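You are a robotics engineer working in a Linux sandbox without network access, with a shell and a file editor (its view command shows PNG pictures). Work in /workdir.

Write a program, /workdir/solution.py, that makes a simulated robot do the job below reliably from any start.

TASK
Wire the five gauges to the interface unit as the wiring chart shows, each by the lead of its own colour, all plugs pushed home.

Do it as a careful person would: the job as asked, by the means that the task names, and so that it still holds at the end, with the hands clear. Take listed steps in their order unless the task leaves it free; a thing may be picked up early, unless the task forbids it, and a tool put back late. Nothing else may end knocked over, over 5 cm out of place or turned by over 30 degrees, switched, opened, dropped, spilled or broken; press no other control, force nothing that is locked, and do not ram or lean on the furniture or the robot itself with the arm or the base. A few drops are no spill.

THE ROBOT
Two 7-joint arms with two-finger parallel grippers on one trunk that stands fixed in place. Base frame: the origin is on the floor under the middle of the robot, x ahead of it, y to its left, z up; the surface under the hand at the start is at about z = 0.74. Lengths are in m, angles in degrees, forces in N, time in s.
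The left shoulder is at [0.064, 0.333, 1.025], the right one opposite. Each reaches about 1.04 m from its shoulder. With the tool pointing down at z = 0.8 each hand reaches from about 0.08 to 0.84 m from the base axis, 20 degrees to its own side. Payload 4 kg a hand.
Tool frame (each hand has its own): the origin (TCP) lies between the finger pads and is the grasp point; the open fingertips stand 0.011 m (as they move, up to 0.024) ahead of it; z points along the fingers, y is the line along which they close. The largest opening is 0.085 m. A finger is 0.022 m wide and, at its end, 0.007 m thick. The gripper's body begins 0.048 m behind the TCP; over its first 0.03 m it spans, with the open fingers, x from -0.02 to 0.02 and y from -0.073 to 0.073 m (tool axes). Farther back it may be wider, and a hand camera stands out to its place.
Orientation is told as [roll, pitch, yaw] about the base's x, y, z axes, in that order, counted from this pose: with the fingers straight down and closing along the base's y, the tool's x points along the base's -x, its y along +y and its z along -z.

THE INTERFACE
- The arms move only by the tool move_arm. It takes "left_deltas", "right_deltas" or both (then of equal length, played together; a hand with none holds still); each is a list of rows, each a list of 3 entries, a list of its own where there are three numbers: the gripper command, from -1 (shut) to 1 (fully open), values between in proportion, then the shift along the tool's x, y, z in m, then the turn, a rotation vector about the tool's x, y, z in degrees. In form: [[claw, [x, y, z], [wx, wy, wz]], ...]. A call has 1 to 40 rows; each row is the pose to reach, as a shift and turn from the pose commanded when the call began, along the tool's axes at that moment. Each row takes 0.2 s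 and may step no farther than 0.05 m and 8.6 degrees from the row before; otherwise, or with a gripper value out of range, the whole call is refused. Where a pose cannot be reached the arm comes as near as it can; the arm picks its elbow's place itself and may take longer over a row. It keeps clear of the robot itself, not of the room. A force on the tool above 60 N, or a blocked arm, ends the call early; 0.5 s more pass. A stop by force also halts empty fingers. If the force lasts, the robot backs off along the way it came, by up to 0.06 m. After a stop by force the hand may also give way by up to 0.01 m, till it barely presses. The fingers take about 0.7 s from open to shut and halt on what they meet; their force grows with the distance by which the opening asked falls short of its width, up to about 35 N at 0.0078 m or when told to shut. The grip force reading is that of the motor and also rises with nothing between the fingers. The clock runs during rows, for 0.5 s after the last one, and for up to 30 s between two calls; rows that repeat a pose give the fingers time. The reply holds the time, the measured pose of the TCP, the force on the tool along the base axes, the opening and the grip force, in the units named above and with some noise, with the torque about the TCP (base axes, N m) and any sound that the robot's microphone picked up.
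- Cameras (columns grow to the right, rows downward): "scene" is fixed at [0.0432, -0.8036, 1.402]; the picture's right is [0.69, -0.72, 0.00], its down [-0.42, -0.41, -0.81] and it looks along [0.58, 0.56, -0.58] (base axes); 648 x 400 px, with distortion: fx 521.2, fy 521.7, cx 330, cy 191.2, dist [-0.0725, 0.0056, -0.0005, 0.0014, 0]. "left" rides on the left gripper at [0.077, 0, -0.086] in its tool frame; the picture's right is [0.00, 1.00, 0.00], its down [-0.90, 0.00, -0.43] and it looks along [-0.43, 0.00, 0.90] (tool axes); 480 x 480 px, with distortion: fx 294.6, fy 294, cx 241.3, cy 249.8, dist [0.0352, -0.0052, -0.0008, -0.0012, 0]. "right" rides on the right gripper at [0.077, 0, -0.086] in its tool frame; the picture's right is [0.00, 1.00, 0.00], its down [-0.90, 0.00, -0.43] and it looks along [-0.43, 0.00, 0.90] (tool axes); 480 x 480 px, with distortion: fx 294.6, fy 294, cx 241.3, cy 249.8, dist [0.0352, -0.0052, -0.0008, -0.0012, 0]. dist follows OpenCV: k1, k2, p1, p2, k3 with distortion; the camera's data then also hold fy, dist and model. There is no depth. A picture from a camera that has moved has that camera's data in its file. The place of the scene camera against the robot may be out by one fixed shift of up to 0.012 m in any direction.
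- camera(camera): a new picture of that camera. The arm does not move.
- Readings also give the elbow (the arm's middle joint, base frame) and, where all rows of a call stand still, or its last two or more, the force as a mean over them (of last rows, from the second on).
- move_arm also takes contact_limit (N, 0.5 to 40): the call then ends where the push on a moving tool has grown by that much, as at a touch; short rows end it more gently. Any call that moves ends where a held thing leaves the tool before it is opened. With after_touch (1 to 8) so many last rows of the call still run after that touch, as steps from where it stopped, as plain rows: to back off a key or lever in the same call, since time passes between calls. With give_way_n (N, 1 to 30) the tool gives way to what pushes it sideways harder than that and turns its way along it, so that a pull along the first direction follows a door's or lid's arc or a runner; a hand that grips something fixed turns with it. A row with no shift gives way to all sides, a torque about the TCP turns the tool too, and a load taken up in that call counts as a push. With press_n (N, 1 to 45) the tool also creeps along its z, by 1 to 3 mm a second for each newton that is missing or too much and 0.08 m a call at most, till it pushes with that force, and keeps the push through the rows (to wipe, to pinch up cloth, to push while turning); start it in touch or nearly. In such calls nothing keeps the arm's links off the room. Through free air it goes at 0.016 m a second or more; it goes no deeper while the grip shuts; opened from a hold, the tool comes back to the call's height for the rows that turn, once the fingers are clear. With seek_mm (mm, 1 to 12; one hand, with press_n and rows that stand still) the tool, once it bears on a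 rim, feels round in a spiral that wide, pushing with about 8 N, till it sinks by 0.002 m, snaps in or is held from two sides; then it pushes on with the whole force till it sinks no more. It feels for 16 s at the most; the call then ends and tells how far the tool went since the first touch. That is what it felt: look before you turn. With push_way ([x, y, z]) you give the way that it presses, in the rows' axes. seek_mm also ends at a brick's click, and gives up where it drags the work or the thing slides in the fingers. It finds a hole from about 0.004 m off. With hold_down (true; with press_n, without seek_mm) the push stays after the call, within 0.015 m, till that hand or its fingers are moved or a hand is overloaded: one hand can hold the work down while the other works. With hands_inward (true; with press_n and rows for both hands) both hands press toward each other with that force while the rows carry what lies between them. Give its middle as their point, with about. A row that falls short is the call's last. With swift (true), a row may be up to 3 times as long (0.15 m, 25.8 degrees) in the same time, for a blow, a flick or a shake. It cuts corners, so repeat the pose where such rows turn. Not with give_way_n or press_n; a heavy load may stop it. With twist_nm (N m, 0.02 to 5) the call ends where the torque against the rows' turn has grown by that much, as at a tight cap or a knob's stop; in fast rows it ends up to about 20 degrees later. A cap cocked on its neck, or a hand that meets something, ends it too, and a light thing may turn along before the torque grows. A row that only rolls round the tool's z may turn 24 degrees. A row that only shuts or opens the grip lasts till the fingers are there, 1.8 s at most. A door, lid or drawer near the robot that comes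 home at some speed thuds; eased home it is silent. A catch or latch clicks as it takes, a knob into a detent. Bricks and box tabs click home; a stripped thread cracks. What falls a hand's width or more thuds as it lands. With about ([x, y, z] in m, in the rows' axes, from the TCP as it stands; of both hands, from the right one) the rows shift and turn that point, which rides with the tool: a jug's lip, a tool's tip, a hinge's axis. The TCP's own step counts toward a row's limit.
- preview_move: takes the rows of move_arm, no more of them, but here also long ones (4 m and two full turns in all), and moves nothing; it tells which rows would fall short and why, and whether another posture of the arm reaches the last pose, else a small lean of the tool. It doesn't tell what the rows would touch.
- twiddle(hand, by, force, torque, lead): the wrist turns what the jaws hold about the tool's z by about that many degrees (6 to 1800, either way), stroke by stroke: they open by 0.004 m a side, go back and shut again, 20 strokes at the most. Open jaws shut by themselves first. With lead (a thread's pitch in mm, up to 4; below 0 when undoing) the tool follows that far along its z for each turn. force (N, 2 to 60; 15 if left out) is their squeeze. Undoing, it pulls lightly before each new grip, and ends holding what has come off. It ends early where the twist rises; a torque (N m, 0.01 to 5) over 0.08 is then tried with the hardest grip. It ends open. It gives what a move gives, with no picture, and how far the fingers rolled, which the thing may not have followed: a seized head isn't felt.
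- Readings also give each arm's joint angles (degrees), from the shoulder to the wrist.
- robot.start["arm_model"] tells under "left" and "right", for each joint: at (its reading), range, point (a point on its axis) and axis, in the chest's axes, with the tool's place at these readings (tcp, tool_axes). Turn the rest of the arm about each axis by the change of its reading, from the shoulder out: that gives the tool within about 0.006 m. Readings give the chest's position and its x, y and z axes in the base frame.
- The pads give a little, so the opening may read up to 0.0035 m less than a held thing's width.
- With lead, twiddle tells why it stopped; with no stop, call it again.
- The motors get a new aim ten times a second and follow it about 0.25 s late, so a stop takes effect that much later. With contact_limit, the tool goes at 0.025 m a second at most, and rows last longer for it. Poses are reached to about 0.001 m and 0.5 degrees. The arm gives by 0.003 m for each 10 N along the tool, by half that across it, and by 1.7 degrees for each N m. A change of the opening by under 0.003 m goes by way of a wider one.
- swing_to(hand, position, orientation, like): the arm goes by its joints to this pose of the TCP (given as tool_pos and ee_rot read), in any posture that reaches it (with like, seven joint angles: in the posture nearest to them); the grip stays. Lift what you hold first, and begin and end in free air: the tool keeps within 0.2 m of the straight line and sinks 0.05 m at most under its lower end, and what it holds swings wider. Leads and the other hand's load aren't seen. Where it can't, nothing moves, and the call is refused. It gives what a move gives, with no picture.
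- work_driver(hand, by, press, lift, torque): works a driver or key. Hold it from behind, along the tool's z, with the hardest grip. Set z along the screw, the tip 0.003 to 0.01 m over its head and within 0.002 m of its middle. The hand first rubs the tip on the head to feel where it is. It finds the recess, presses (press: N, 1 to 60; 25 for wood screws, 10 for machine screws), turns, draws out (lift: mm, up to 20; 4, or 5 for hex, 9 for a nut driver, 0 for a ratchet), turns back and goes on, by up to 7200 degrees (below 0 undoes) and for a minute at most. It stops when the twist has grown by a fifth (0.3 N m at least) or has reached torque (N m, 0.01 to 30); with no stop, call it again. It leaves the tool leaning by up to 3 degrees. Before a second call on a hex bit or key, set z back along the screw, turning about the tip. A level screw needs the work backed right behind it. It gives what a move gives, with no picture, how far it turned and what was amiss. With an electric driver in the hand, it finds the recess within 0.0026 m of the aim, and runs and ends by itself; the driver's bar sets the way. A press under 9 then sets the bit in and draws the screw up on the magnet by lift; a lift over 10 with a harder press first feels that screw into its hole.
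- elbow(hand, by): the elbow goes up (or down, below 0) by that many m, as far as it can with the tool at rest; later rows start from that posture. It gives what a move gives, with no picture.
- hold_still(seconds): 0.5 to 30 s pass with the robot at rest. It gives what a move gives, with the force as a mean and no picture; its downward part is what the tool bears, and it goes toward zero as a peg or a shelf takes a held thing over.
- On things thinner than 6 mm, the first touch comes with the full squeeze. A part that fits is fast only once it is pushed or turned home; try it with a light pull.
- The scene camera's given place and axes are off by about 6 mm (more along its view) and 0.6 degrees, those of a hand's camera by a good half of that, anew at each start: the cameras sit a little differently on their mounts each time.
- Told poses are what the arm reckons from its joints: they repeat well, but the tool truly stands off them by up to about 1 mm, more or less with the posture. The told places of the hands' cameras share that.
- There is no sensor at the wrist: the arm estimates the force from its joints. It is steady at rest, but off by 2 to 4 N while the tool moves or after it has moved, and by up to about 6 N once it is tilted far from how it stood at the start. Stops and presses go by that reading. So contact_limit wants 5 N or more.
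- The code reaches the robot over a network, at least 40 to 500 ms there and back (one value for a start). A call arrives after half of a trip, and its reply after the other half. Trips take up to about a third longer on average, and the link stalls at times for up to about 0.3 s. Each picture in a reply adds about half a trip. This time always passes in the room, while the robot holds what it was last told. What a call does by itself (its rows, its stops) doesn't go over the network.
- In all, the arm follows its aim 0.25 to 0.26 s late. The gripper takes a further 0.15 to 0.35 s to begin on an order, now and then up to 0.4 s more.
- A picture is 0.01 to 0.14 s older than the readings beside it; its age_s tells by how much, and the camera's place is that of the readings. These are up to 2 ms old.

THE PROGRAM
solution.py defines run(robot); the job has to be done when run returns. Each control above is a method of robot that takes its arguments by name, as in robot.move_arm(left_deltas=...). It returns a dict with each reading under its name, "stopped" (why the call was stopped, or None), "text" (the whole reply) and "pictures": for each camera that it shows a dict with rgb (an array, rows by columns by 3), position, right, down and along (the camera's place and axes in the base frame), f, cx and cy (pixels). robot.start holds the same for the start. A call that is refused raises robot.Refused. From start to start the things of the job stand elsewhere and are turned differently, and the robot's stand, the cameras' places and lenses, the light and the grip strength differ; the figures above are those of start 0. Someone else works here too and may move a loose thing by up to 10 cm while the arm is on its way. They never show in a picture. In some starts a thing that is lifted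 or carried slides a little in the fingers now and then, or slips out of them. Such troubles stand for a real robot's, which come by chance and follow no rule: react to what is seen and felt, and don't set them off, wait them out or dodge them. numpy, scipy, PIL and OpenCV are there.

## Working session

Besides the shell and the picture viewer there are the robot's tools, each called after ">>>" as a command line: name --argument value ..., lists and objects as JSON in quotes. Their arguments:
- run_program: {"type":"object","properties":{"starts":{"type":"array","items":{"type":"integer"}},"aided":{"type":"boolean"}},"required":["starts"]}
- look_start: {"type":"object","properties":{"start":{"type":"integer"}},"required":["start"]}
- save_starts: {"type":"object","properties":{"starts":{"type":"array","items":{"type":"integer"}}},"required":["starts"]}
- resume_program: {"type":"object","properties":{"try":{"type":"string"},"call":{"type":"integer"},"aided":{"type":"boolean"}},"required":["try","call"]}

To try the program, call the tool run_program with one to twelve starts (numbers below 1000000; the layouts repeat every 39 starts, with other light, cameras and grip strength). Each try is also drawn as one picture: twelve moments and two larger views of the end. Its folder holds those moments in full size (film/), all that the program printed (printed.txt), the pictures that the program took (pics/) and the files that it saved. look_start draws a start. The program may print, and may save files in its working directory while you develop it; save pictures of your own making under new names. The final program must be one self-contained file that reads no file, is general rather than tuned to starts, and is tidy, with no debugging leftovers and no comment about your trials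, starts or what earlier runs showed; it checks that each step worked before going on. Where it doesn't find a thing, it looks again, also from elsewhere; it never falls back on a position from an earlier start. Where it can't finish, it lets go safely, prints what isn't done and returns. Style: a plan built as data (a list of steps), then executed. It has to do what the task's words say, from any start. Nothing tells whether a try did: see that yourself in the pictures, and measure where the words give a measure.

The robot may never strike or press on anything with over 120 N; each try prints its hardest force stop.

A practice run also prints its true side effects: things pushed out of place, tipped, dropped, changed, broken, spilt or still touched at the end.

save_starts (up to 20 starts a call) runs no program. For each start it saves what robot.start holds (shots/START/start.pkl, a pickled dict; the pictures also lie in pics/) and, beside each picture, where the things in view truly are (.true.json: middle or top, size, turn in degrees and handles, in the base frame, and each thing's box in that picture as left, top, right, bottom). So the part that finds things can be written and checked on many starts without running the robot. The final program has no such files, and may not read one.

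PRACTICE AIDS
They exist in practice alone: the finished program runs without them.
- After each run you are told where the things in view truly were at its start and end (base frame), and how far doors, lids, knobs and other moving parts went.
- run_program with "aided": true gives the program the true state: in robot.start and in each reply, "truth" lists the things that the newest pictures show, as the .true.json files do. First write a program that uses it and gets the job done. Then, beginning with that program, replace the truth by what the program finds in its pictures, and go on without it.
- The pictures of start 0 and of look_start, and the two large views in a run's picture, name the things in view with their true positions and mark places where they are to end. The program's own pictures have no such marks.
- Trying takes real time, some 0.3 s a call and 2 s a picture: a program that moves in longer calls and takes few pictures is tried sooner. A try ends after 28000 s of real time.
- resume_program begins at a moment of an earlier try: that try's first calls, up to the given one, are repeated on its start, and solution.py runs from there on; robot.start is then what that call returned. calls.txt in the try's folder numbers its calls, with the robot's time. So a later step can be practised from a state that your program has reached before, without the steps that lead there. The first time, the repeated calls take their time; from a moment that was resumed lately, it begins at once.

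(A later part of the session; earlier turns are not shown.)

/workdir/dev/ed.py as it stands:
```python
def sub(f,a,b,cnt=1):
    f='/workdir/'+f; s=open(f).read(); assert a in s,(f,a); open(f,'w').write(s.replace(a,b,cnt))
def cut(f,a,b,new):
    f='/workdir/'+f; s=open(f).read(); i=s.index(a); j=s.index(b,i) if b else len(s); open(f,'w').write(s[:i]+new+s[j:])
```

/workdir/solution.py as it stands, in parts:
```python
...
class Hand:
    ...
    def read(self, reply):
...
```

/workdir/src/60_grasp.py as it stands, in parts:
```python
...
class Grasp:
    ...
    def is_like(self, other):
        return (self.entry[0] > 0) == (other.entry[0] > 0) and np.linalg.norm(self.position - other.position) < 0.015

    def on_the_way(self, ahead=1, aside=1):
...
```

```bash
cd /workdir && cat src/7*.py
```

```text
# ---------------------------------------------------------------- the job

@dataclass
class Step:
    """An entry of a plan: the name of an action of the job, and what it acts on."""
    action: str
    subjects: tuple = ()


@dataclass
class Load:
    """The plug that the hand has taken for a socket, in the tool's axes; firm if held by its body, pin ahead."""
    socket: Socket
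    middle: np.ndarray
    axis: np.ndarray
    firm: bool

    def plug(self, position, axes):
        centred = (1, not self.firm, 1)
        axis = unit(axes @ (self.axis * centred))
        return Plug(self.socket.colour, position + axes @ (self.middle * centred), heading(axis),
                    np.degrees(np.arcsin(axis[2])))


PREPARATION = [Step(action) for action in
               ("make_room", "sight_fingers", "find_boxes", "read_wiring", "feel_bench", "learn_marks")]
RECOVERY = [Step(action) for action in ("set_aside", "let_go", "rise")]
MOST_TRIES, MOST_PLANS = 14, 120


class Job:
    def __init__(self, robot):
        self.hand, self.idle_hand = Hand(robot, "right"), Hand(robot, "left")
        self.troubles = (Setback, robot.Refused, ValueError, cv2.error)
        self.gauges = Panel("gauge frame", 0.055, 0.0121, False, 0.28, ((0.0, 0.062), (0.03, 0.16)))
        self.interface = Panel("interface unit", 0.041, 0.011, True, 0.212, ((0.0, 0.072),))
        self.panels = (self.gauges, self.interface)
        self.bench, self.bench_doubt = BENCH_ABOUT, 0.01
        self.sightings, self.fingers, self.close_views, self.marks = [], None, {}, {}
        self.sockets, self.areas, self.load = [], [], None
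        self.up_to_date = False   # whether the last review still tells how things are
        self.plan_holds = True

    def attempt(self, step):
        try:
            getattr(self, step.action)(*step.subjects)
        except self.troubles as trouble:
            print(step.action, *step.subjects, "-", trouble)
            return False
        return True

    def execute(self, plan):
        """Work off a list of steps till one fails or finds things changed; true if all went as planned."""
        self.plan_holds = True
        for step in plan:
            if not self.attempt(step):
                self.plan_holds = self.up_to_date = False
                for remedy in RECOVERY:
                    self.attempt(remedy)
            if not self.plan_holds:
                break
        return self.plan_holds

    # ------------------------------------------------------------ preparation

    def make_room(self):
        self.idle_hand.move([0.33, 0.30, 1.10], tool_axes(20, 0))
        self.keep_posture()

    def keep_posture(self):
        """Have the wrist bent the way that leaves it room to turn to both sides."""
        if self.hand.joints[5] > 0:
            self.hand.move([0.52, -0.35, 1.02], tool_axes(0, 50))
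            self.hand.swing([0.52, -0.35, 1.02], 50, like=[-76, 31, -96, 133, -76, -35, -93])

    def sight_fingers(self):
        self.hand.grip(0.0)
        view = self.hand.look()
        self.fingers = finger_sighting(view, *self.hand.pose_in(view))

    def calibrate(self):
        self.hand.mount_error, misfit = adjust(self.sightings, self.fingers, self.panels, self.hand.mount_error,
                                               self.bench + SOCKET_HEIGHT, self.bench_doubt)
        return misfit

    def find_boxes(self):
        """Find both rows of sockets, then measure them, and the camera's mount, from several sides."""
        hand, missing = self.hand, list(self.panels)
        hand.width = FULL_OPENING
        self.sightings = []
        for eye in ((0.31, -0.35, 1.04), (0.31, -0.15, 1.04), (0.31, -0.55, 1.04), (0.22, -0.35, 1.08)):
            if missing:
                view = hand.look_from(eye, 0, 35)
                found = [panel for panel in missing if find_panel(view, panel, self.bench + SOCKET_HEIGHT)]
                self.sightings += ring_sightings(view, found, 0.006)
                missing = [panel for panel in missing if panel not in found]
        if missing:
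            raise Setback(f"the {missing[0].name} was not found")
        for panel, turn, lean, distance in ((self.gauges, 0, 15, 0.25), (self.gauges, -35, 35, 0.24),
                                            (self.gauges, 35, 35, 0.24), (self.interface, 35, 35, 0.24),
                                            (self.interface, -35, 35, 0.24), (self.interface, 0, 20, 0.2)):
            yaw = panel.yaw + turn
            view = hand.look_from(panel.middle - distance * bearing(yaw, lean - 73), yaw, lean)
            self.close_views[panel, turn] = view
            self.sightings += ring_sightings(view, self.panels, 0.013)
            misfit = self.calibrate()
        if misfit > 0.8 or np.abs(hand.mount_error[:3]).max() > 0.018:
            raise Setback("the pictures of the sockets disagree")

    def read_wiring(self):
        box = self.interface
        for back, aside, lean in ((0.14, 0.0, 50), (0.13, 0.06, 58), (0.13, -0.06, 58), (0.22, 0.0, 55)):
            view = self.hand.look_from(box.middle - back * box.inward + aside * box.right + 0.23 * UP, 0, lean)
            channels = read_chart(view, self.close_views[box, 0], box)
            if channels:
                gauges = read_gauge_sockets([self.close_views[self.gauges, turn] for turn in (-35, 0, 35)], self.gauges)
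                self.sockets = [Socket(colour, panel, places[colour]) for colour in COLOURS
                                for panel, places in ((self.gauges, gauges), (box, channels))]
                for first, second in zip(self.sockets[::2], self.sockets[1::2]):
                    first.mate, second.mate = second, first
                return
        raise Setback("the chart could not be read")

    def feel_bench(self):
        """Touch a bare spot of the bench to learn how low the fingers can go."""
        hand, area = self.hand, self.map_bench(0.0, 0.0)
        gaps = np.min([panel.gap(area.points) for panel in self.panels], 0)
        room = ndimage.distance_transform_edt(area.seen & ~area.layers["lead"] & ~area.layers["dark"] & (gaps > 0.03))
        merit = room.clip(0, 30) - 50 * np.abs(gaps - 0.1) - 20 * np.abs(area.points[..., 1] - hand.aim[1])
        spot = area.points.reshape(-1, 3)[merit.argmax()]
        hand.width = 2 * BODY_RADIUS
        hand.move([*spot[:2], self.bench + TIP_DROP + 0.022], tool_axes(0, WORK_LEAN), rest=1)
        hand.feel(hand.aim - 0.045 * UP)
        hand.move(hand.aim - 0.002 * UP, rest=2, touching=True)
        felt = hand.position[2] - TIP_DROP
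        self.rise()
        if abs(felt + SOCKET_HEIGHT - self.gauges.middle[2]) > 0.008:
            raise Setback("the bench was not felt where the sockets show it")
        self.bench, self.bench_doubt = felt, 0.0003
        self.calibrate()

    def face(self, panel):
        """A picture of a box's sockets and top."""
        self.rise()
        self.keep_posture()
        self.hand.width = FULL_OPENING
        return self.hand.look_from(panel.middle - 0.14 * panel.inward + 0.205 * UP, panel.yaw, 30)

    def learn_marks(self):
        self.marks = {panel: marks_on_top(self.face(panel), panel) for panel in self.panels}

    # ------------------------------------------------------------ reviewing and planning

    def follow(self, panel):
        """Find a box anew, for it stands loose on the bench; gives a picture of it."""
        for right, inward in ((0, 0), (0.06, 0), (-0.06, 0), (0, -0.06), (0, 0.06)):
            view = self.face(panel.moved(right, inward, 0))
            for again in range(4):
                moved = follow_panel(view, panel, self.marks[panel])
                if moved is None:
                    break
                if moved < 0.004 and (again or right == inward == 0):
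                    return view
                view = self.face(panel)
        raise Setback(f"the {panel.name} was not found")

    def inspect(self, panel, view):
        """See which plugs are still in their sockets, and how far each stands out beyond the others."""
        outs = {}
        for socket in self.sockets:
            if socket.panel is panel:
                goal = socket.goal
                plug = fit_plug(view, replace(goal, middle=goal.middle - 0.003 * goal.axis), 0.005, 0.002, yaw=6)
                there, ring = plug.score > 0.3, bare_ring(view, panel, socket.index)
                socket.ring, socket.out = max(socket.ring, ring), 0.0
                socket.filled = (socket.filled or there) and ring < 0.45 * socket.ring
                if there and socket.filled:
                    outs[socket] = (goal.middle - plug.middle) @ goal.axis
        for socket, out in outs.items():
            socket.out = out - (np.median(list(outs.values())) if len(outs) > 2 else HOME_WITHIN)

    def map_bench(self, aside, back):
        self.keep_posture()
        self.hand.width = FULL_OPENING
        middle = (self.gauges.hole(0) + self.interface.hole(4)) / 2 + (-0.15 - back, aside, -SOCKET_HEIGHT)
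        return BenchMap(self.hand.look_down(middle, 0.36, 5, 5), self.bench, self.panels, middle, 0.3)

    def loose_plugs(self, area, colours):
        """The plugs on a map but for those that sit in their sockets."""
        seated = [slide_in_sight(area.view, socket.goal.middle, UP, area.origin)
                  for socket in self.sockets if socket.filled]
        return [plug for colour in colours for plug in area.plugs[colour]
                if all(np.linalg.norm(plug.middle - place) > 0.011 for place in seated)]

    def blocks(self, loose):
        """What is in the hand's way: the boxes, the other plugs, and the cables where they leave the sockets."""
        seated = [socket.goal for socket in self.sockets if socket.filled]
        boxes = [Block(panel.middle + (setback + 0.1) * panel.inward, panel.yaw, 0.1, panel.width / 2,
                       self.bench + height, 8.0) for panel in self.panels for setback, height in panel.tiers]
        plugs = [Block(plug.middle - 0.003 * plug.axis, plug.yaw, 0.02, BODY_RADIUS, plug.middle[2] + 0.006, cost)
                 for kind, cost in ((seated, 3.0), (loose, 0.5)) for plug in kind]
        cables = [Block(plug.middle - 0.036 * plug.axis, plug.yaw, 0.013, 0.003, plug.middle[2], 0.6)
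                  for plug in seated]
        return boxes + plugs + cables

    def find_loose_plugs(self, wanted):
        """For each colour, so many of its plugs, each with the map that shows it best."""
        seen, found, self.areas = [], {}, []
        for place in ((0.16, 0), (-0.16, 0), (0, 0.1), (-0.33, 0.03), (0.33, 0.03)):
            self.areas.append(self.map_bench(*place))
            seen += [(plug, self.areas[-1]) for plug in self.loose_plugs(self.areas[-1], wanted)]
            seen.sort(key=lambda pair: 0.3 * abs(pair[0].middle[1] - pair[1].view.position[1]) - pair[0].score)
            found = {colour: [] for colour in wanted}
            for plug, area in seen:
                same = found[plug.colour]
                if len(same) < wanted[plug.colour] and all(plug.apart(other) > 0.012 for other, _ in same):
                    same.append((plug, area))
            if len(self.areas) > 1 and all(sum(plug.score > SURE for plug, _ in found[colour]) == count
                                           for colour, count in wanted.items()):
                break
        return found

    def survey(self):
        """Give each empty socket the loose plug of its colour that lies on its side."""
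        empty = {}
        for socket in self.sockets:
            socket.plug = None
            if not socket.filled:
                empty.setdefault(socket.colour, []).append(socket)
        found = self.find_loose_plugs({colour: len(empty[colour]) for colour in empty}) if empty else {}
        for colour in filter(found.get, found):
            ways = [[plug.apart(socket.goal) ** 2 for socket in empty[colour]] for plug, _ in found[colour]]
            for row, column in zip(*optimize.linear_sum_assignment(ways)):
                (plug, area), socket = found[colour][row], empty[colour][column]
                if socket.tries < MOST_TRIES:
                    socket.plug = replace(plug, clutter=area.clutter(plug))

    def review(self):
        """Look at both boxes and the bench.  The plan holds if all is as it expects."""
        expected = {socket: socket.plug for socket in self.sockets if socket.plug and not socket.filled}
        for panel in reversed(self.panels):
            self.inspect(panel, self.follow(panel))
        self.survey()
        self.up_to_date = True
        self.plan_holds = not self.doubtful() and all(
            socket in expected and socket.plug and socket.plug.apart(expected[socket]) < 0.01
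            and socket.plug.clutter < 0.5 for socket in self.sockets if not socket.filled)

    def doubtful(self):
        """The filled sockets whose plugs may not be home, by what was seen and heard; the likeliest first."""
        filled = sorted((socket for socket in self.sockets if socket.filled), key=lambda socket: -socket.out)
        unlatched = len(filled) > self.hand.snaps - self.hand.pops
        return [socket for socket in filled
                if socket.out > HOME_WITHIN + 0.0005 * socket.presses or unlatched and not socket.presses]

    def plan(self):
        """The steps that remain."""
        review = Step("review")
        if not self.up_to_date:
            return [review]
        steps = [step for socket in self.doubtful()[:1] for step in (Step("press", (socket,)), review)]
        order = best_order(self.sockets)
        for number, socket in enumerate(order):
            for other in order[number + 1:]:
                if shutting_in(socket, other.plug) > 0.4 and other.tries < 3:
                    steps += [Step("take", (other,)), Step("set_aside"), review]
            steps += [Step("take", (socket,)), Step("carry", (socket,)), Step("insert", (socket,)), review]
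        missing = [socket for socket in self.sockets if not socket.filled and socket.tries < MOST_TRIES]
        return steps or [Step("search", (socket,)) for socket in missing[:1]]

    def search(self, socket):
        """Look along the bench from close by for a plug that the maps do not show."""
        socket.tries += 3
        middle = (self.gauges.hole(0) + self.interface.hole(4)) / 2 - SOCKET_HEIGHT * UP
        for back, aside in itertools.product((0.08, 0.25), (0.0, -0.12, 0.12, -0.24, 0.24, -0.4)):
            spot = middle + (-back, aside + 0.005 * socket.tries, 0)
            area = self.map_closely(spot)
            for plug in self.loose_plugs(area, [socket.colour])[:1]:
                socket.plug = plug
                return

    # ------------------------------------------------------------ handling a plug

    def rise(self):
        """Go up clear of all things, giving way to any cable that has caught a finger."""
        hand, height = self.hand, self.bench + SAFE_HEIGHT
        for number in range(8):
            if hand.aim[2] > height - 0.005 or hand.haul([((hand.aim[0] - 0.01, hand.aim[1], height), hand.aim_axes)]):
                return
            hand.ease()
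            if number:
                hand.grip((0.012, 0.05)[number % 2])
        raise Setback("a cable holds the hand")

    def stand_clear(self):
        self.rise()
        self.hand.move([0.45, self.hand.aim[1], self.bench + 0.28], tool_axes(0, WORK_LEAN))

    def let_go(self):
        if self.hand.width == 0:
            self.hand.grip(self.hand.opening + 0.01)
        self.load = None

    def map_closely(self, spot):
        self.rise()
        return BenchMap(self.hand.look_down(spot, 0.275, 7, 4), self.bench, self.panels, spot, 0.15)

    def take(self, socket):
        """Look at the plug that is meant for a socket from straight above, and grasp it."""
        socket.tries += 1
        area = self.map_closely(socket.plug.middle)
        near = [plug for plug in self.loose_plugs(area, [socket.colour]) if plug.apart(socket.plug) < 0.025]
        plug = min(near, key=lambda plug: plug.apart(socket.plug) / 0.05 - plug.score, default=socket.plug)
        if area.share(plug.colour, plug.middle + patch((-0.008, 0, 0.008), (-0.005, 0, 0.005), plug.yaw)) < 0.2:
            raise Setback("the plug is no longer where it lay")
        others = [other for other in self.loose_plugs(area, COLOURS) if other.apart(plug) > 0.01 and other.score > SURE]
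        plug = fit_plug(area.view, plug, along=0.006, across=0.004, yaw=14)
        grasp = plan_grasp(area, plug, self.blocks(others), self.bench, socket)
        socket.tried.append(grasp)
        socket.snagged = False
        plug, grasp = self.approach(plug, grasp)
        self.close_on(grasp)
        self.check_hold(socket, plug, grasp)

    def approach(self, plug, grasp):
        """Come down over a grasp, and correct it by a last look."""
        hand = self.hand
        hand.width = grasp.width
        hand.move(grasp.position + 0.16 * UP - (0.015, 0, 0), tool_axes(grasp.yaw, WORK_LEAN))
        hand.move(grasp.position + 0.06 * UP, rest=1)
        if not grasp.on_body or grasp.reverse:
            return plug, grasp
        close = fit_plug(hand.look(), plug, along=0.007, across=0.005, yaw=8)
        if close.score < 0.2:
            raise Setback("the plug is no longer where it lay")
        return close, replace(grasp, position=grasp.position + close.middle - plug.middle,
                              yaw=grasp.yaw + wrap(close.yaw - plug.yaw))

    def close_on(self, grasp):
        hand = self.hand
        hand.width = grasp.entry_width
        hand.move(grasp.on_the_way() + 0.05 * UP, tool_axes(grasp.yaw, WORK_LEAN), rest=2)
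        if any(grasp.entry):
            hand.feel(grasp.on_the_way())
        if hand.width < grasp.width:
            hand.feel(grasp.on_the_way(aside=0))
            hand.grip(grasp.width)
        hand.feel(grasp.position)
        if hand.position[2] > grasp.position[2] + 0.0015:
            hand.move(hand.position + 0.0015 * UP)
        hand.grip(0.0)

    def check_hold(self, socket, plug, grasp):
        """Keep a hold on the plug alone; with a cable in the fingers, only draw the plug out into the open."""
        hand = self.hand
        if hand.opening < 0.0008:
            raise Setback("the fingers closed on nothing")
        if grasp.on_body != (hand.opening > 3 * CABLE_RADIUS):
            raise Setback("the fingers closed on something else")
        ahead = bearing(grasp.yaw + 180 * grasp.reverse)
        if not grasp.on_body:
            self.draw(-0.07 * unit(ahead + 0.4 * socket.panel.inward), lift=0.022)
            raise Setback("the plug had to be drawn out by its cable")
        firm = not grasp.reverse and abs(hand.opening - 2 * BODY_RADIUS) < 0.0015
        self.load = Load(socket, hand.axes.T @ (plug.middle - hand.position), hand.axes.T @ ahead, firm)
        if firm and cable_caught(self.sight_load(), self.load.plug(hand.position, hand.axes)):
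            socket.tried.append(grasp)
            self.draw(-0.045 * ahead, lift=0.005)
            raise Setback("another cable lay between the fingers")
        if any(grasp.entry):
            hand.move(grasp.on_the_way(0.5, 0.5) + 0.006 * UP, step=0.01, touching=True)

    def draw(self, shift, lift):
        hand = self.hand
        hand.haul([(hand.aim + part * shift + lift * UP, hand.aim_axes) for part in (0.15, 1.0)])
        self.let_go()

    def sight_load(self):
        """Measure how the plug sits in the fingers; gives the picture."""
        view = self.hand.look()
        position, axes = self.hand.pose_in(view)
        plug = self.load.plug(position, axes)
        plug.middle = slide_in_sight(view, plug.middle, axes[:, 2], position + GRIP_DEPTH * axes[:, 2])
        plug = fit_plug(view, plug, along=0.011, across=0.0015, pitch=28)
        if plug.score > 0.28:
            self.load.middle, self.load.axis = axes.T @ (plug.middle - position), axes.T @ plug.axis
        return view

    def home_pose(self):
        """The pose of the hand when its plug is home, which has to be before the fingers meet the box."""
        load, goal = self.load, self.load.socket.goal
        axes = tool_axes(goal.yaw, np.clip(np.degrees(np.arcsin(load.axis[2])), LEAST_LEAN, MOST_LEAN))
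        position = goal.middle + PIN_TIP * goal.axis - axes @ ((load.middle + PIN_TIP * load.axis) * (1, 0, 1))
        fingertip = position + axes @ (-FINGER_HALF_WIDTH, 0, 0.025)
        if not load.firm or load.socket.panel.gap(fingertip) < 0.0015 or abs((axes @ load.axis)[2]) > 0.1:
            raise Setback("the plug has to be laid down and taken anew")
        return position, axes

    def way_out(self):
        """Waypoints that draw the plug away from the boxes and lift it over the other leads."""
        hand = self.hand
        plug = self.load.plug(hand.aim, hand.aim_axes)
        nearest = min(self.panels, key=lambda panel: panel.gap(plug.middle))
        back = -max(0.0, 0.09 - nearest.gap(plug.middle)) * nearest.inward
        lifted = np.r_[hand.aim[:2], self.bench + CARRY_HEIGHT]
        return [(hand.aim + 0.3 * back + 0.003 * UP, hand.aim_axes), (lifted + 0.3 * back, hand.aim_axes),
                (lifted + back, hand.aim_axes)]

    def set_aside(self):
        """Lay the plug that is held on a free place, turned toward the sockets."""
        hand = self.hand
        if self.load is None or hand.opening < 0.0008:
            return
        plug = self.load.plug(hand.aim, hand.aim_axes)
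        yaw = heading(hand.aim_axes[:, 2])
        axes = tool_axes(np.clip(wrap(yaw - plug.yaw - 30) + 30, LEAST_YAW, min(MOST_YAW, yaw + 170)), WORK_LEAN)
        place = free_place(self.areas, plug, self.load.socket, self.panels) - axes @ self.load.middle
        if not hand.haul([*self.way_out(), ([*place[:2], self.bench + CARRY_HEIGHT], axes)]):
            hand.ease()
        hand.feel([*hand.aim[:2], self.bench + TIP_DROP + 0.002])
        self.let_go()

    def carry(self, socket):
        """Carry the plug over the other leads to its socket, and look at both once more."""
        hand, panel = self.hand, socket.panel
        home, axes = self.home_pose()
        over = np.r_[home[:2], self.bench + CARRY_HEIGHT]
        way = [*self.way_out(), (over - 0.08 * panel.inward, axes), (over - 0.022 * panel.inward, axes)]
        arrived = hand.haul(way)
        if hand.opening < 0.011:
            raise Setback("the plug was lost on the way")
        if not arrived:
            socket.snagged = True
            hand.ease()
            raise Setback("a cable held the plug back")
        view = self.sight_load()
        if panel is self.interface:
            shift, score = check_panel(view, panel)
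            if score < 0.13 or np.abs(shift).max() > 0.002:
                raise Setback("the interface unit has moved")

    def push(self, home, inward, gentle):
        """Push the held plug a step beyond its snap, or till it bears hard; true if it went all the way."""
        hand, free, snaps = self.hand, self.hand.force, self.hand.snaps
        for number in range(8):
            snapped = hand.snaps > snaps
            hand.move(home + 0.003 * (number - 1) * inward, step=0.002, rest=1, touching=True)
            short, force = (home - hand.position) @ inward, (free - hand.force) @ inward
            if snapped or short < -0.006 or force > (10.5 if gentle and short > 0.0065 else 17):
                break
        hand.move(hand.position, step=0.004, touching=True)
        return hand.snaps > snaps or short < 0.0015

    def insert(self, socket):
        """Push the plug home; where the pin misses the hole, feel for it above and below."""
        hand, inward = self.hand, socket.panel.inward
        home, axes = self.home_pose()
        for rise, gentle in ((0.0, True), (0.0025, True), (-0.0025, True), (0.005, True), (-0.005, True), (0.0, False)):
            aim = home + rise * UP
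            hand.move(aim - 0.019 * inward, axes, step=0.01, rest=2)
            if self.push(aim, inward, gentle):
                socket.filled, socket.presses = True, 0
                self.let_go()
                return
            hand.move(aim - 0.019 * inward, step=0.005)
        raise Setback("the pin did not find the hole")

    def press(self, socket):
        """Take hold of a plug that stands out of its socket and push it home; one that hangs loose is taken out."""
        hand, goal = self.hand, socket.goal
        socket.presses += 1
        home = goal.middle - GRIP_BEHIND * goal.axis + (TIP_DROP - BODY_RADIUS - 0.003) * UP
        position = home - socket.out * goal.axis
        hand.width = PICK_OPENING
        hand.move([*position[:2], self.bench + SAFE_HEIGHT] - 0.01 * goal.axis, tool_axes(goal.yaw, WORK_LEAN))
        hand.move(position + 0.04 * UP, rest=1)
        hand.feel(position)
        hand.grip(0.0)
        if abs(hand.opening - 2 * BODY_RADIUS) > 0.005:
            socket.filled = False
            raise Setback("the socket is empty")
        if socket.out > HELD_WITHIN:
            socket.filled, socket.plug = False, goal
            self.load = Load(socket, hand.axes.T @ (goal.middle - home), hand.axes.T @ goal.axis, firm=False)
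            hand.move(position - 0.015 * goal.axis, step=0.003, touching=True)
            raise Setback("the plug hung loose and has to be put in anew")
        self.push(home, goal.axis, gentle=False)
        self.let_go()


def run(robot):
    job = Job(robot)
    if not any(job.execute(PREPARATION) for _ in range(3)):
        print("Not done: no gauge is wired.")
        return
    for _ in range(MOST_PLANS):
        plan = job.plan()
        if not plan:
            break
        job.execute(plan)
    job.execute([Step("stand_clear")])
    for socket in job.sockets:
        if not socket.filled or socket.out > 2 * HOME_WITHIN:
            print("Not done:", socket)
```

```bash
cd /workdir && python3 - <<'E'
exec(open('dev/ed.py').read())
sub('src/60_grasp.py','''        return (self.entry[0] > 0) == (other.entry[0] > 0) and np.linalg.norm(self.position - other.position) < 0.015
''','''        from_front = self.entry[0] > 0
        apart = np.linalg.norm(self.position - other.position)
        return from_front == (other.entry[0] > 0) and apart < (0.05 if from_front else 0.015)
''')
E
grep -n "def is_like" -A5 src/60_grasp.py; ./mk.sh final; python3 -m pyflakes solution.py 2>/dev/null; awk 'length>120' solution.py | wc -l; tail -5 solution.py; grep -n "open(\|pickle\|truth\|savez" solution.py
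```

```text
34:    def is_like(self, other):
35-        from_front = self.entry[0] > 0
36-        apart = np.linalg.norm(self.position - other.position)
37-        return from_front == (other.entry[0] > 0) and apart < (0.05 if from_front else 0.015)
38-
39-    def on_the_way(self, ahead=1, aside=1):
1459 solution.py
0
        job.execute(plan)
    job.execute([Step("stand_clear")])
    for socket in job.sockets:
        if not socket.filled or socket.out > 2 * HOME_WITHIN:
            print("Not done:", socket)
```

```bash
cd /workdir && ls -d */ ; ls -d tries/* runs/* 2>/dev/null | tail -30
```

```text
__pycache__/
dev/
pics/
runs/
shots/
src/
start0/
v/
runs/020_start19
runs/020_start20
runs/020_start21
runs/021_start13
runs/021_start16
runs/021_start19
runs/021_start20
runs/021_start22
runs/021_start23
runs/022_start16
runs/023_start23
runs/024_start16
runs/025_start26
runs/025_start27
runs/025_start28
runs/025_start29
runs/025_start31
runs/025_start34
runs/025_start35
runs/025_start36
runs/025_start37
runs/025_start38
runs/025_start39
runs/025_start47
runs/026_start47
runs/027_start1004
runs/028_start51
runs/028_start63
runs/028_start69
runs/028_start72
```

>>> run_program --starts '[3901,3902,3903,3904,3905,3906,3907,3909,3910,3911,3913,3914]'

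```text
start 3901: the program ran to its end; ended at 679 s after 318 calls; force stops 0; side effects: none; picture: runs/029_start3901/film.png
truly, at the start (base frame, m): yellow lead middle [0.486, -0.221, 0.743]; yellow plug middle [0.603, -0.143, 0.747], turned -67.0 degrees; yellow plug middle [0.624, -0.19, 0.747], turned -67.0 degrees; red lead middle [0.419, -0.339, 0.742]; red plug middle [0.549, -0.284, 0.747], turned -78.0 degrees; red plug middle [0.56, -0.335, 0.747], turned -78.0 degrees; white lead middle [0.527, -0.451, 0.743]; white plug middle [0.639, -0.366, 0.747], turned -61.0 degrees; white plug middle [0.662, -0.412, 0.747], turned -69.0 degrees; green lead middle [0.513, -0.529, 0.743]; green plug middle [0.65, -0.498, 0.747], turned -86.0 degrees; green plug middle [0.653, -0.551, 0.747], turned -89.0 degrees; blue lead middle [0.515, -0.673, 0.743]; blue plug middle [0.65, -0.631, 0.747], turned -83.0 degrees; blue plug middle [0.656, -0.683, 0.747], turned -84.0 degrees; white lamp module middle [0.679, -0.015, 0.75], turned 90.0 degrees
truly, at the end (base frame, m): yellow lead middle [0.613, -0.481, 0.767]; yellow plug middle [0.7, -0.327, 0.774], turned -90.0 degrees; yellow plug middle [0.686, -0.637, 0.774], turned -89.0 degrees; red lead middle [0.589, -0.343, 0.755]; red plug middle [0.7, -0.162, 0.774], turned -90.0 degrees; red plug middle [0.684, -0.514, 0.774], turned -90.0 degrees; white lead middle [0.561, -0.468, 0.751]; white plug middle [0.7, -0.382, 0.774], turned -90.0 degrees; white plug middle [0.685, -0.555, 0.774], turned -90.0 degrees; green lead middle [0.597, -0.367, 0.758]; green plug middle [0.684, -0.473, 0.774], turned -89.0 degrees; green plug middle [0.7, -0.217, 0.774], turned -90.0 degrees;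 blue lead middle [0.582, -0.426, 0.757]; blue plug middle [0.7, -0.272, 0.774], turned -90.0 degrees; blue plug middle [0.685, -0.596, 0.774], turned -90.0 degrees; gauge frame middle [0.756, -0.272, 0.819], turned -90.0 degrees

start 3902: the program ran to its end; ended at 822 s after 367 calls; force stops 0; side effects: none; picture: runs/029_start3902/film.png
truly, at the start (base frame, m): yellow lead middle [0.382, -0.243, 0.739]; yellow plug middle [0.526, -0.187, 0.747], turned -74.0 degrees; yellow plug middle [0.503, -0.231, 0.747], turned -70.0 degrees; red lead middle [0.406, -0.313, 0.741]; red plug middle [0.533, -0.296, 0.747], turned -94.0 degrees; red plug middle [0.554, -0.338, 0.747], turned -92.0 degrees; white lead middle [0.452, -0.474, 0.743]; white plug middle [0.575, -0.402, 0.747], turned -69.0 degrees; white plug middle [0.581, -0.434, 0.747], turned -60.0 degrees; green lead middle [0.52, -0.505, 0.743]; green plug middle [0.658, -0.477, 0.747], turned -90.0 degrees; green plug middle [0.658, -0.53, 0.747], turned -90.0 degrees; blue lead middle [0.51, -0.593, 0.743]; blue plug middle [0.65, -0.585, 0.747], turned -97.0 degrees; blue plug middle [0.643, -0.636, 0.747], turned -97.0 degrees; interface unit middle [0.746, -0.554, 0.776], turned -87.0 degrees
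truly, at the end (base frame, m): yellow lead middle [0.615, -0.491, 0.767]; yellow plug middle [0.686, -0.333, 0.774], turned -89.0 degrees; yellow plug middle [0.695, -0.639, 0.774], turned -87.0 degrees; red lead middle [0.582, -0.342, 0.754]; red plug middle [0.683, -0.169, 0.774], turned -88.0 degrees; red plug middle [0.689, -0.516, 0.774], turned -88.0 degrees; white lead middle [0.598, -0.439, 0.759]; white plug middle [0.686, -0.388, 0.774], turned -90.0 degrees; white plug middle [0.691, -0.556, 0.774], turned -90.0 degrees; green lead middle [0.606, -0.396, 0.761]; green plug middle [0.684, -0.224, 0.774], turned -87.0 degrees; green plug middle [0.686, -0.475, 0.774], turned -87.0 degrees; blue lead middle [0.578, -0.443, 0.756]; blue plug middle [0.685, -0.278, 0.774], turned -89.0 degrees; blue plug middle [0.693, -0.598, 0.774], turned -87.0 degrees; gauge frame middle [0.741, -0.277, 0.819], turned -89.0 degrees
insert white plug in socket 3 of the interface unit - the plug has to be laid down and taken anew
take white plug in socket 5 of the gauge frame - another cable lay between the fingers

start 3903: the program ran to its end; ended at 852 s after 387 calls; force stops 0; side effects: none; picture: runs/029_start3903/film.png
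truly, at the start (base frame, m): yellow lead middle [0.365, -0.122, 0.742]; yellow plug middle [0.505, -0.139, 0.747], turned -107.0 degrees; yellow plug middle [0.491, -0.176, 0.747], turned -97.0 degrees; red lead middle [0.436, -0.176, 0.746]; red plug middle [0.578, -0.166, 0.747], turned -96.0 degrees; red plug middle [0.569, -0.219, 0.747], turned -98.0 degrees; white lead middle [0.456, -0.212, 0.743]; white plug middle [0.586, -0.267, 0.747], turned -123.0 degrees; white plug middle [0.557, -0.311, 0.747], turned -124.0 degrees; green lead middle [0.447, -0.416, 0.743]; green plug middle [0.587, -0.398, 0.747], turned -93.0 degrees; green plug middle [0.584, -0.45, 0.747], turned -93.0 degrees; blue lead middle [0.51, -0.649, 0.743]; blue plug middle [0.624, -0.566, 0.747], turned -65.0 degrees; blue plug middle [0.646, -0.613, 0.747], turned -65.0 degrees; white lamp module middle [0.629, 0.085, 0.75], turned 90.0 degrees
truly, at the end (base frame, m): yellow lead middle [0.524, -0.357, 0.755]; yellow plug middle [0.642, -0.221, 0.774], turned -89.0 degrees; yellow plug middle [0.641, -0.511, 0.774], turned -90.0 degrees; red lead middle [0.553, -0.239, 0.758]; red plug middle [0.64, -0.056, 0.774], turned -89.0 degrees; red plug middle [0.641, -0.388, 0.774], turned -90.0 degrees; white lead middle [0.535, -0.299, 0.752]; white plug middle [0.642, -0.276, 0.774], turned -90.0 degrees; white plug middle [0.641, -0.429, 0.774], turned -91.0 degrees; green lead middle [0.538, -0.237, 0.755]; green plug middle [0.64, -0.347, 0.774], turned -90.0 degrees; green plug middle [0.64, -0.111, 0.774], turned -89.0 degrees; blue lead middle [0.563, -0.317, 0.764]; blue plug middle [0.641, -0.166, 0.774], turned -89.0 degrees; blue plug middle [0.641, -0.47, 0.774],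 turned -90.0 degrees; gauge frame middle [0.697, -0.165, 0.819], turned -89.0 degrees
take white plug in socket 3 of the interface unit - the plug had to be drawn out by its cable
take white plug in socket 5 of the gauge frame - the plug had to be drawn out by its cable

start 3904: the program ran to its end; ended at 726 s after 354 calls; force stops 0; side effects: none; picture: runs/029_start3904/film.png
truly, at the start (base frame, m): yellow lead middle [0.413, -0.087, 0.743]; yellow plug middle [0.551, -0.114, 0.747], turned -112.0 degrees; yellow plug middle [0.532, -0.162, 0.747], turned -112.0 degrees; red lead middle [0.394, -0.228, 0.743]; red plug middle [0.535, -0.214, 0.747], turned -95.0 degrees; red plug middle [0.53, -0.266, 0.747], turned -95.0 degrees; white lead middle [0.414, -0.386, 0.743]; white plug middle [0.545, -0.331, 0.747], turned -80.0 degrees; white plug middle [0.553, -0.381, 0.747], turned -82.0 degrees; green lead middle [0.437, -0.43, 0.743]; green plug middle [0.568, -0.43, 0.747], turned -94.0 degrees; green plug middle [0.579, -0.468, 0.747], turned -104.0 degrees; blue lead middle [0.44, -0.534, 0.743]; blue plug middle [0.578, -0.562, 0.747], turned -112.0 degrees; blue plug middle [0.558, -0.61, 0.747], turned -112.0 degrees; interface unit middle [0.701, -0.497, 0.776], turned -91.0 degrees
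truly, at the end (base frame, m): yellow lead middle [0.557, -0.427, 0.766]; yellow plug middle [0.645, -0.29, 0.774], turned -89.0 degrees; yellow plug middle [0.644, -0.578, 0.774], turned -92.0 degrees; red lead middle [0.536, -0.294, 0.755]; red plug middle [0.645, -0.125, 0.774], turned -89.0 degrees; red plug middle [0.646, -0.455, 0.774], turned -91.0 degrees; white lead middle [0.516, -0.398, 0.753]; white plug middle [0.646, -0.345, 0.774], turned -90.0 degrees; white plug middle [0.645, -0.495, 0.774], turned -92.0 degrees; green lead middle [0.528, -0.33, 0.755]; green plug middle [0.645, -0.18, 0.774], turned -89.0 degrees; green plug middle [0.647, -0.414, 0.774], turned -91.0 degrees; blue lead middle [0.573, -0.402, 0.758]; blue plug middle [0.645, -0.235, 0.774], turned -89.0 degrees; blue plug middle [0.645, -0.537, 0.774], turned -91.0 degrees; gauge frame middle [0.701, -0.234, 0.819], turned -90.0 degrees
take green plug in socket 2 of the gauge frame - the plug had to be drawn out by its cable

start 3905: the program ran to its end; ended at 800 s after 365 calls; force stops 0; side effects: none; picture: runs/029_start3905/film.png
truly, at the start (base frame, m): yellow lead middle [0.402, -0.091, 0.743]; yellow plug middle [0.543, -0.102, 0.747], turned -105.0 degrees; yellow plug middle [0.53, -0.152, 0.747], turned -105.0 degrees; red lead middle [0.394, -0.216, 0.743]; red plug middle [0.534, -0.228, 0.747], turned -106.0 degrees; red plug middle [0.521, -0.278, 0.747], turned -106.0 degrees; white lead middle [0.455, -0.328, 0.743]; white plug middle [0.592, -0.298, 0.747], turned -88.0 degrees; white plug middle [0.594, -0.35, 0.747], turned -88.0 degrees; green lead middle [0.443, -0.465, 0.743]; green plug middle [0.574, -0.414, 0.747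], turned -79.0 degrees; green plug middle [0.584, -0.465, 0.747], turned -79.0 degrees; blue lead middle [0.47, -0.565, 0.743]; blue plug middle [0.599, -0.508, 0.747], turned -77.0 degrees; blue plug middle [0.61, -0.559, 0.747], turned -77.0 degrees; white lamp module middle [0.629, 0.035, 0.75], turned 90.0 degrees
truly, at the end (base frame, m): yellow lead middle [0.564, -0.425, 0.767]; yellow plug middle [0.65, -0.277, 0.774], turned -90.0 degrees; yellow plug middle [0.642, -0.577, 0.774], turned -91.0 degrees; red lead middle [0.549, -0.295, 0.76]; red plug middle [0.65, -0.112, 0.774], turned -89.0 degrees; red plug middle [0.645, -0.454, 0.774], turned -91.0 degrees; white lead middle [0.526, -0.378, 0.754]; white plug middle [0.65, -0.332, 0.774], turned -90.0 degrees; white plug middle [0.644, -0.495, 0.774], turned -92.0 degrees; green lead middle [0.625, -0.353, 0.789]; green plug middle [0.646, -0.413, 0.774], turned -92.0 degrees; green plug middle [0.65, -0.168, 0.774], turned -88.0 degrees; blue lead middle [0.534, -0.377, 0.756]; blue plug middle [0.65, -0.222, 0.774], turned -89.0 degrees; blue plug middle [0.643, -0.536, 0.774], turned -92.0 degrees; gauge frame middle [0.706, -0.222, 0.819], turned -90.0 degrees
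take white plug in socket 5 of the gauge frame - the plug had to be drawn out by its cable

start 3906: the program ran to its end; ended at 786 s after 327 calls; force stops 0; side effects: none; picture: runs/029_start3906/film.png
truly, at the start (base frame, m): yellow lead middle [0.393, -0.086, 0.74]; yellow plug middle [0.533, -0.082, 0.747], turned -99.0 degrees; yellow plug middle [0.525, -0.133, 0.747], turned -99.0 degrees; red lead middle [0.511, -0.254, 0.743]; red plug middle [0.636, -0.188, 0.747], turned -73.0 degrees; red plug middle [0.651, -0.238, 0.747], turned -73.0 degrees; white lead middle [0.451, -0.351, 0.743]; white plug middle [0.577, -0.283, 0.747], turned -71.0 degrees; white plug middle [0.588, -0.334, 0.747], turned -80.0 degrees; green lead middle [0.528, -0.425, 0.743]; green plug middle [0.667, -0.397, 0.747], turned -89.0 degrees; green plug middle [0.665, -0.449, 0.747], turned -89.0 degrees; blue lead middle [0.564, -0.669, 0.743]; blue plug middle [0.659, -0.566, 0.747], turned -54.0 degrees; blue plug middle [0.69, -0.608, 0.747], turned -54.0 degrees; white lamp module middle [0.679, 0.085, 0.75], turned 90.0 degrees
truly, at the end (base frame, m): yellow lead middle [0.621, -0.396, 0.765]; yellow plug middle [0.686, -0.235, 0.774], turned -89.0 degrees; yellow plug middle [0.701, -0.53, 0.774], turned -90.0 degrees; red lead middle [0.586, -0.242, 0.755]; red plug middle [0.686, -0.07, 0.774], turned -89.0 degrees; red plug middle [0.701, -0.407, 0.774], turned -90.0 degrees; white lead middle [0.569, -0.335, 0.753]; white plug middle [0.686, -0.29, 0.774], turned -90.0 degrees; white plug middle [0.701, -0.447, 0.774], turned -91.0 degrees; green lead middle [0.572, -0.269, 0.754]; green plug middle [0.686, -0.125, 0.774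], turned -89.0 degrees; green plug middle [0.701, -0.366, 0.774], turned -90.0 degrees; blue lead middle [0.617, -0.335, 0.763]; blue plug middle [0.686, -0.18, 0.774], turned -90.0 degrees; blue plug middle [0.701, -0.488, 0.774], turned -91.0 degrees; gauge frame middle [0.742, -0.18, 0.819], turned -90.0 degrees

start 3907: the program ran to its end; ended at 862 s after 400 calls; force stops 0; side effects: none; picture: runs/029_start3907/film.png
truly, at the start (base frame, m): yellow lead middle [0.392, -0.144, 0.743]; yellow plug middle [0.532, -0.125, 0.747], turned -93.0 degrees; yellow plug middle [0.53, -0.177, 0.747], turned -93.0 degrees; red lead middle [0.341, -0.221, 0.743]; red plug middle [0.481, -0.238, 0.747], turned -108.0 degrees; red plug middle [0.465, -0.288, 0.747], turned -108.0 degrees; white lead middle [0.393, -0.397, 0.744]; white plug middle [0.524, -0.341, 0.747], turned -75.0 degrees; white plug middle [0.531, -0.392, 0.747], turned -81.0 degrees; green lead middle [0.366, -0.469, 0.744]; green plug middle [0.498, -0.445, 0.747], turned -89.0 degrees; green plug middle [0.51, -0.488, 0.747], turned -90.0 degrees; blue lead middle [0.424, -0.636, 0.743]; blue plug middle [0.555, -0.584, 0.747], turned -79.0 degrees; blue plug middle [0.565, -0.635, 0.747], turned -79.0 degrees; interface unit middle [0.646, -0.489, 0.776], turned -91.0 degrees
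truly, at the end (base frame, m): yellow lead middle [0.503, -0.402, 0.763]; yellow plug middle [0.6, -0.277, 0.774], turned -90.0 degrees; yellow plug middle [0.589, -0.568, 0.774], turned -94.0 degrees; red lead middle [0.488, -0.286, 0.756]; red plug middle [0.6, -0.112, 0.774], turned -89.0 degrees; red plug middle [0.593, -0.446, 0.774], turned -93.0 degrees; white lead middle [0.462, -0.402, 0.753]; white plug middle [0.6, -0.332, 0.774], turned -90.0 degrees; white plug middle [0.592, -0.487, 0.773], turned -92.0 degrees; green lead middle [0.505, -0.318, 0.762]; green plug middle [0.595, -0.405, 0.774], turned -92.0 degrees; green plug middle [0.6, -0.167, 0.774], turned -88.0 degrees; blue lead middle [0.492, -0.387, 0.761]; blue plug middle [0.6, -0.222, 0.774], turned -90.0 degrees; blue plug middle [0.59, -0.528, 0.774], turned -92.0 degrees; gauge frame middle [0.656, -0.222, 0.819], turned -90.0 degrees
take green plug in socket 2 of the gauge frame - the fingers closed on something else
take green plug in socket 2 of the gauge frame - the fingers closed on nothing
carry blue plug in socket 4 of the interface unit - the plug has to be laid down and taken anew

start 3909: the program ran to its end; ended at 826 s after 349 calls; force stops 0; side effects: none; picture: runs/029_start3909/film.png
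truly, at the start (base frame, m): yellow lead middle [0.42, -0.04, 0.743]; yellow plug middle [0.561, -0.036, 0.747], turned -99.0 degrees; yellow plug middle [0.552, -0.088, 0.747], turned -99.0 degrees; red lead middle [0.473, -0.276, 0.743]; red plug middle [0.568, -0.172, 0.747], turned -53.0 degrees; red plug middle [0.599, -0.214, 0.747], turned -53.0 degrees; white lead middle [0.396, -0.334, 0.743]; white plug middle [0.531, -0.299, 0.747], turned -86.0 degrees; white plug middle [0.537, -0.351, 0.747], turned -86.0 degrees; green lead middle [0.465, -0.417, 0.743]; green plug middle [0.604, -0.396, 0.747], turned -92.0 degrees; green plug middle [0.602, -0.448, 0.747], turned -92.0 degrees; blue lead middle [0.492, -0.61, 0.743]; blue plug middle [0.621, -0.552, 0.747], turned -77.0 degrees; blue plug middle [0.633, -0.603, 0.747], turned -77.0 degrees; interface unit middle [0.706, -0.448, 0.776], turned -90.0 degrees
truly, at the end (base frame, m): yellow lead middle [0.573, -0.38, 0.763]; yellow plug middle [0.65, -0.227, 0.774], turned -90.0 degrees; yellow plug middle [0.651, -0.53, 0.774], turned -90.0 degrees; red lead middle [0.546, -0.239, 0.755]; red plug middle [0.65, -0.062, 0.774], turned -89.0 degrees; red plug middle [0.651, -0.407, 0.774], turned -90.0 degrees; white lead middle [0.518, -0.366, 0.752]; white plug middle [0.65, -0.282, 0.774], turned -90.0 degrees; white plug middle [0.651, -0.448, 0.774], turned -90.0 degrees; green lead middle [0.526, -0.245, 0.752]; green plug middle [0.65, -0.117, 0.774], turned -89.0 degrees; green plug middle [0.651, -0.366, 0.774], turned -90.0 degrees; blue lead middle [0.576, -0.33, 0.764]; blue plug middle [0.65, -0.172, 0.774], turned -90.0 degrees; blue plug middle [0.651, -0.489, 0.774], turned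 -90.0 degrees; gauge frame middle [0.706, -0.172, 0.819], turned -90.0 degrees
feel_bench - it found no way there; nothing moved

start 3910: the program ran to its end; ended at 668 s after 318 calls; force stops 0; side effects: none; picture: runs/029_start3910/film.png
truly, at the start (base frame, m): yellow lead middle [0.39, -0.18, 0.744]; yellow plug middle [0.521, -0.124, 0.747], turned -78.0 degrees; yellow plug middle [0.529, -0.178, 0.747], turned -81.0 degrees; red lead middle [0.432, -0.216, 0.743]; red plug middle [0.572, -0.231, 0.747], turned -105.0 degrees; red plug middle [0.557, -0.28, 0.747], turned -107.0 degrees; white lead middle [0.403, -0.452, 0.743]; white plug middle [0.536, -0.403, 0.747], turned -80.0 degrees; white plug middle [0.542, -0.457, 0.747], turned -82.0 degrees; green lead middle [0.468, -0.463, 0.743]; green plug middle [0.612, -0.44, 0.747], turned -90.0 degrees; green plug middle [0.599, -0.489, 0.747], turned -93.0 degrees; blue lead middle [0.456, -0.549, 0.743]; blue plug middle [0.591, -0.543, 0.747], turned -96.0 degrees; blue plug middle [0.595, -0.596, 0.747], turned -105.0 degrees; interface unit middle [0.698, -0.494, 0.776], turned -92.0 degrees
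truly, at the end (base frame, m): yellow lead middle [0.53, -0.415, 0.766]; yellow plug middle [0.64, -0.574, 0.774], turned -92.0 degrees; yellow plug middle [0.642, -0.275, 0.774], turned -89.0 degrees; red lead middle [0.534, -0.284, 0.756]; red plug middle [0.638, -0.11, 0.774], turned -88.0 degrees; red plug middle [0.645, -0.451, 0.774], turned -93.0 degrees; white lead middle [0.52, -0.375, 0.753]; white plug middle [0.643, -0.33, 0.774], turned -89.0 degrees; white plug middle [0.643, -0.491, 0.774], turned -94.0 degrees; green lead middle [0.521, -0.307, 0.753]; green plug middle [0.64, -0.165, 0.774], turned -88.0 degrees; green plug middle [0.647, -0.41, 0.774], turned -92.0 degrees; blue lead middle [0.527, -0.376, 0.759]; blue plug middle [0.641, -0.22, 0.774], turned -88.0 degrees; blue plug middle [0.641, -0.533, 0.774], turned -92.0 degrees; gauge frame middle [0.697, -0.219, 0.819], turned -89.0 degrees

start 3911: the program ran to its end; ended at 841 s after 385 calls; force stops 0; side effects: none; picture: runs/029_start3911/film.png
truly, at the start (base frame, m): yellow lead middle [0.41, -0.14, 0.743]; yellow plug middle [0.546, -0.103, 0.747], turned -85.0 degrees; yellow plug middle [0.55, -0.155, 0.747], turned -85.0 degrees; red lead middle [0.343, -0.31, 0.744]; red plug middle [0.483, -0.294, 0.747], turned -94.0 degrees; red plug middle [0.479, -0.346, 0.747], turned -94.0 degrees; white lead middle [0.415, -0.342, 0.743]; white plug middle [0.553, -0.315, 0.747], turned -90.0 degrees; white plug middle [0.553, -0.367, 0.747], turned -90.0 degrees; green lead middle [0.427, -0.474, 0.743]; green plug middle [0.557, -0.419, 0.747], turned -77.0 degrees; green plug middle [0.568, -0.469, 0.747], turned -77.0 degrees; blue lead middle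 [0.4, -0.596, 0.743]; blue plug middle [0.534, -0.551, 0.747], turned -82.0 degrees; blue plug middle [0.541, -0.603, 0.747], turned -82.0 degrees; white lamp module middle [0.579, 0.035, 0.75], turned 90.0 degrees
truly, at the end (base frame, m): yellow lead middle [0.509, -0.42, 0.766]; yellow plug middle [0.59, -0.285, 0.774], turned -90.0 degrees; yellow plug middle [0.601, -0.58, 0.774], turned -90.0 degrees; red lead middle [0.506, -0.298, 0.754]; red plug middle [0.59, -0.12, 0.774], turned -88.0 degrees; red plug middle [0.601, -0.457, 0.774], turned -90.0 degrees; white lead middle [0.469, -0.397, 0.751]; white plug middle [0.59, -0.34, 0.774], turned -90.0 degrees; white plug middle [0.601, -0.498, 0.774], turned -90.0 degrees; green lead middle [0.499, -0.336, 0.757]; green plug middle [0.6, -0.416, 0.774], turned -89.0 degrees; green plug middle [0.59, -0.175, 0.774], turned -89.0 degrees; blue lead middle [0.487, -0.39, 0.759]; blue plug middle [0.59, -0.23, 0.774], turned -89.0 degrees; blue plug middle [0.601, -0.539, 0.774], turned -90.0 degrees; gauge frame middle [0.646, -0.23, 0.819], turned -90.0 degrees
take yellow plug in socket 5 of the interface unit - another cable lay between the fingers

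start 3913: the program ran to its end; ended at 718 s after 351 calls; force stops 0; side effects: none; picture: runs/029_start3913/film.png
truly, at the start (base frame, m): yellow lead middle [0.472, -0.205, 0.743]; yellow plug middle [0.586, -0.122, 0.747], turned -65.0 degrees; yellow plug middle [0.608, -0.17, 0.747], turned -65.0 degrees; red lead middle [0.508, -0.294, 0.744]; red plug middle [0.62, -0.218, 0.747], turned -70.0 degrees; red plug middle [0.655, -0.269, 0.747], turned -71.0 degrees; white lead middle [0.47, -0.267, 0.746]; white plug middle [0.604, -0.317, 0.747], turned -119.0 degrees; white plug middle [0.576, -0.353, 0.747], turned -122.0 degrees; green lead middle [0.485, -0.422, 0.743]; green plug middle [0.626, -0.408, 0.747], turned -95.0 degrees; green plug middle [0.621, -0.46, 0.747], turned -95.0 degrees; blue lead middle [0.484, -0.532, 0.743]; blue plug middle [0.623, -0.511, 0.747], turned -92.0 degrees; blue plug middle [0.621, -0.563, 0.747], turned -92.0 degrees; white lamp module middle [0.679, 0.035, 0.75], turned 90.0 degrees
truly, at the end (base frame, m): yellow lead middle [0.611, -0.411, 0.765]; yellow plug middle [0.7, -0.277, 0.774], turned -89.0 degrees; yellow plug middle [0.702, -0.573, 0.774], turned -151.0 degrees; red lead middle [0.597, -0.295, 0.761]; red plug middle [0.7, -0.112, 0.774], turned -89.0 degrees; red plug middle [0.7, -0.45, 0.774], turned -90.0 degrees; white lead middle [0.592, -0.408, 0.758]; white plug middle [0.7, -0.332, 0.774], turned -90.0 degrees; white plug middle [0.701, -0.491, 0.774], turned -90.0 degrees; green lead middle [0.576, -0.303, 0.753]; green plug middle [0.7, -0.167, 0.774], turned -88.0 degrees; green plug middle [0.7, -0.409, 0.774], turned -90.0 degrees; blue lead middle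 [0.595, -0.396, 0.755]; blue plug middle [0.7, -0.222, 0.774], turned -88.0 degrees; blue plug middle [0.701, -0.532, 0.774], turned -89.0 degrees; gauge frame middle [0.756, -0.222, 0.819], turned -90.0 degrees
take green plug in socket 2 of the gauge frame - the plug had to be drawn out by its cable

start 3914: the program ran to its end; ended at 725 s after 324 calls; force stops 0; side effects: none; picture: runs/029_start3914/film.png
truly, at the start (base frame, m): yellow lead middle [0.486, -0.033, 0.743]; yellow plug middle [0.623, -0.062, 0.747], turned -112.0 degrees; yellow plug middle [0.604, -0.11, 0.747], turned -112.0 degrees; red lead middle [0.487, -0.198, 0.743]; red plug middle [0.627, -0.181, 0.747], turned -94.0 degrees; red plug middle [0.624, -0.233, 0.747], turned -94.0 degrees; white lead middle [0.449, -0.336, 0.743]; white plug middle [0.584, -0.298, 0.747], turned -86.0 degrees; white plug middle [0.59, -0.349, 0.747], turned -85.0 degrees; green lead middle [0.525, -0.371, 0.743]; green plug middle [0.666, -0.389, 0.747], turned -107.0 degrees; green plug middle [0.647, -0.437, 0.747], turned -104.0 degrees; blue lead middle [0.492, -0.557, 0.743]; blue plug middle [0.619, -0.496, 0.747], turned -75.0 degrees; blue plug middle [0.632, -0.547, 0.747], turned -75.0 degrees; gauge frame middle [0.742, -0.184, 0.819], turned -89.0 degrees
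truly, at the end (base frame, m): yellow lead middle [0.604, -0.376, 0.763]; yellow plug middle [0.688, -0.24, 0.774], turned -89.0 degrees; yellow plug middle [0.701, -0.53, 0.774], turned -90.0 degrees; red lead middle [0.586, -0.258, 0.758]; red plug middle [0.684, -0.075, 0.774], turned -89.0 degrees; red plug middle [0.701, -0.407, 0.774], turned -90.0 degrees; white lead middle [0.568, -0.344, 0.753]; white plug middle [0.689, -0.295, 0.774], turned -89.0 degrees; white plug middle [0.701, -0.448, 0.774], turned -91.0 degrees; green lead middle [0.572, -0.278, 0.754]; green plug middle [0.685, -0.13, 0.774], turned -87.0 degrees; green plug middle [0.7, -0.366, 0.774], turned -89.0 degrees; blue lead middle [0.594, -0.367, 0.758]; blue plug middle [0.686, -0.185, 0.774], turned -88.0 degrees; blue plug middle [0.701, -0.489, 0.774], turned -90.0 degrees; gauge frame middle [0.742, -0.184, 0.819], turned -89.0 degrees
```

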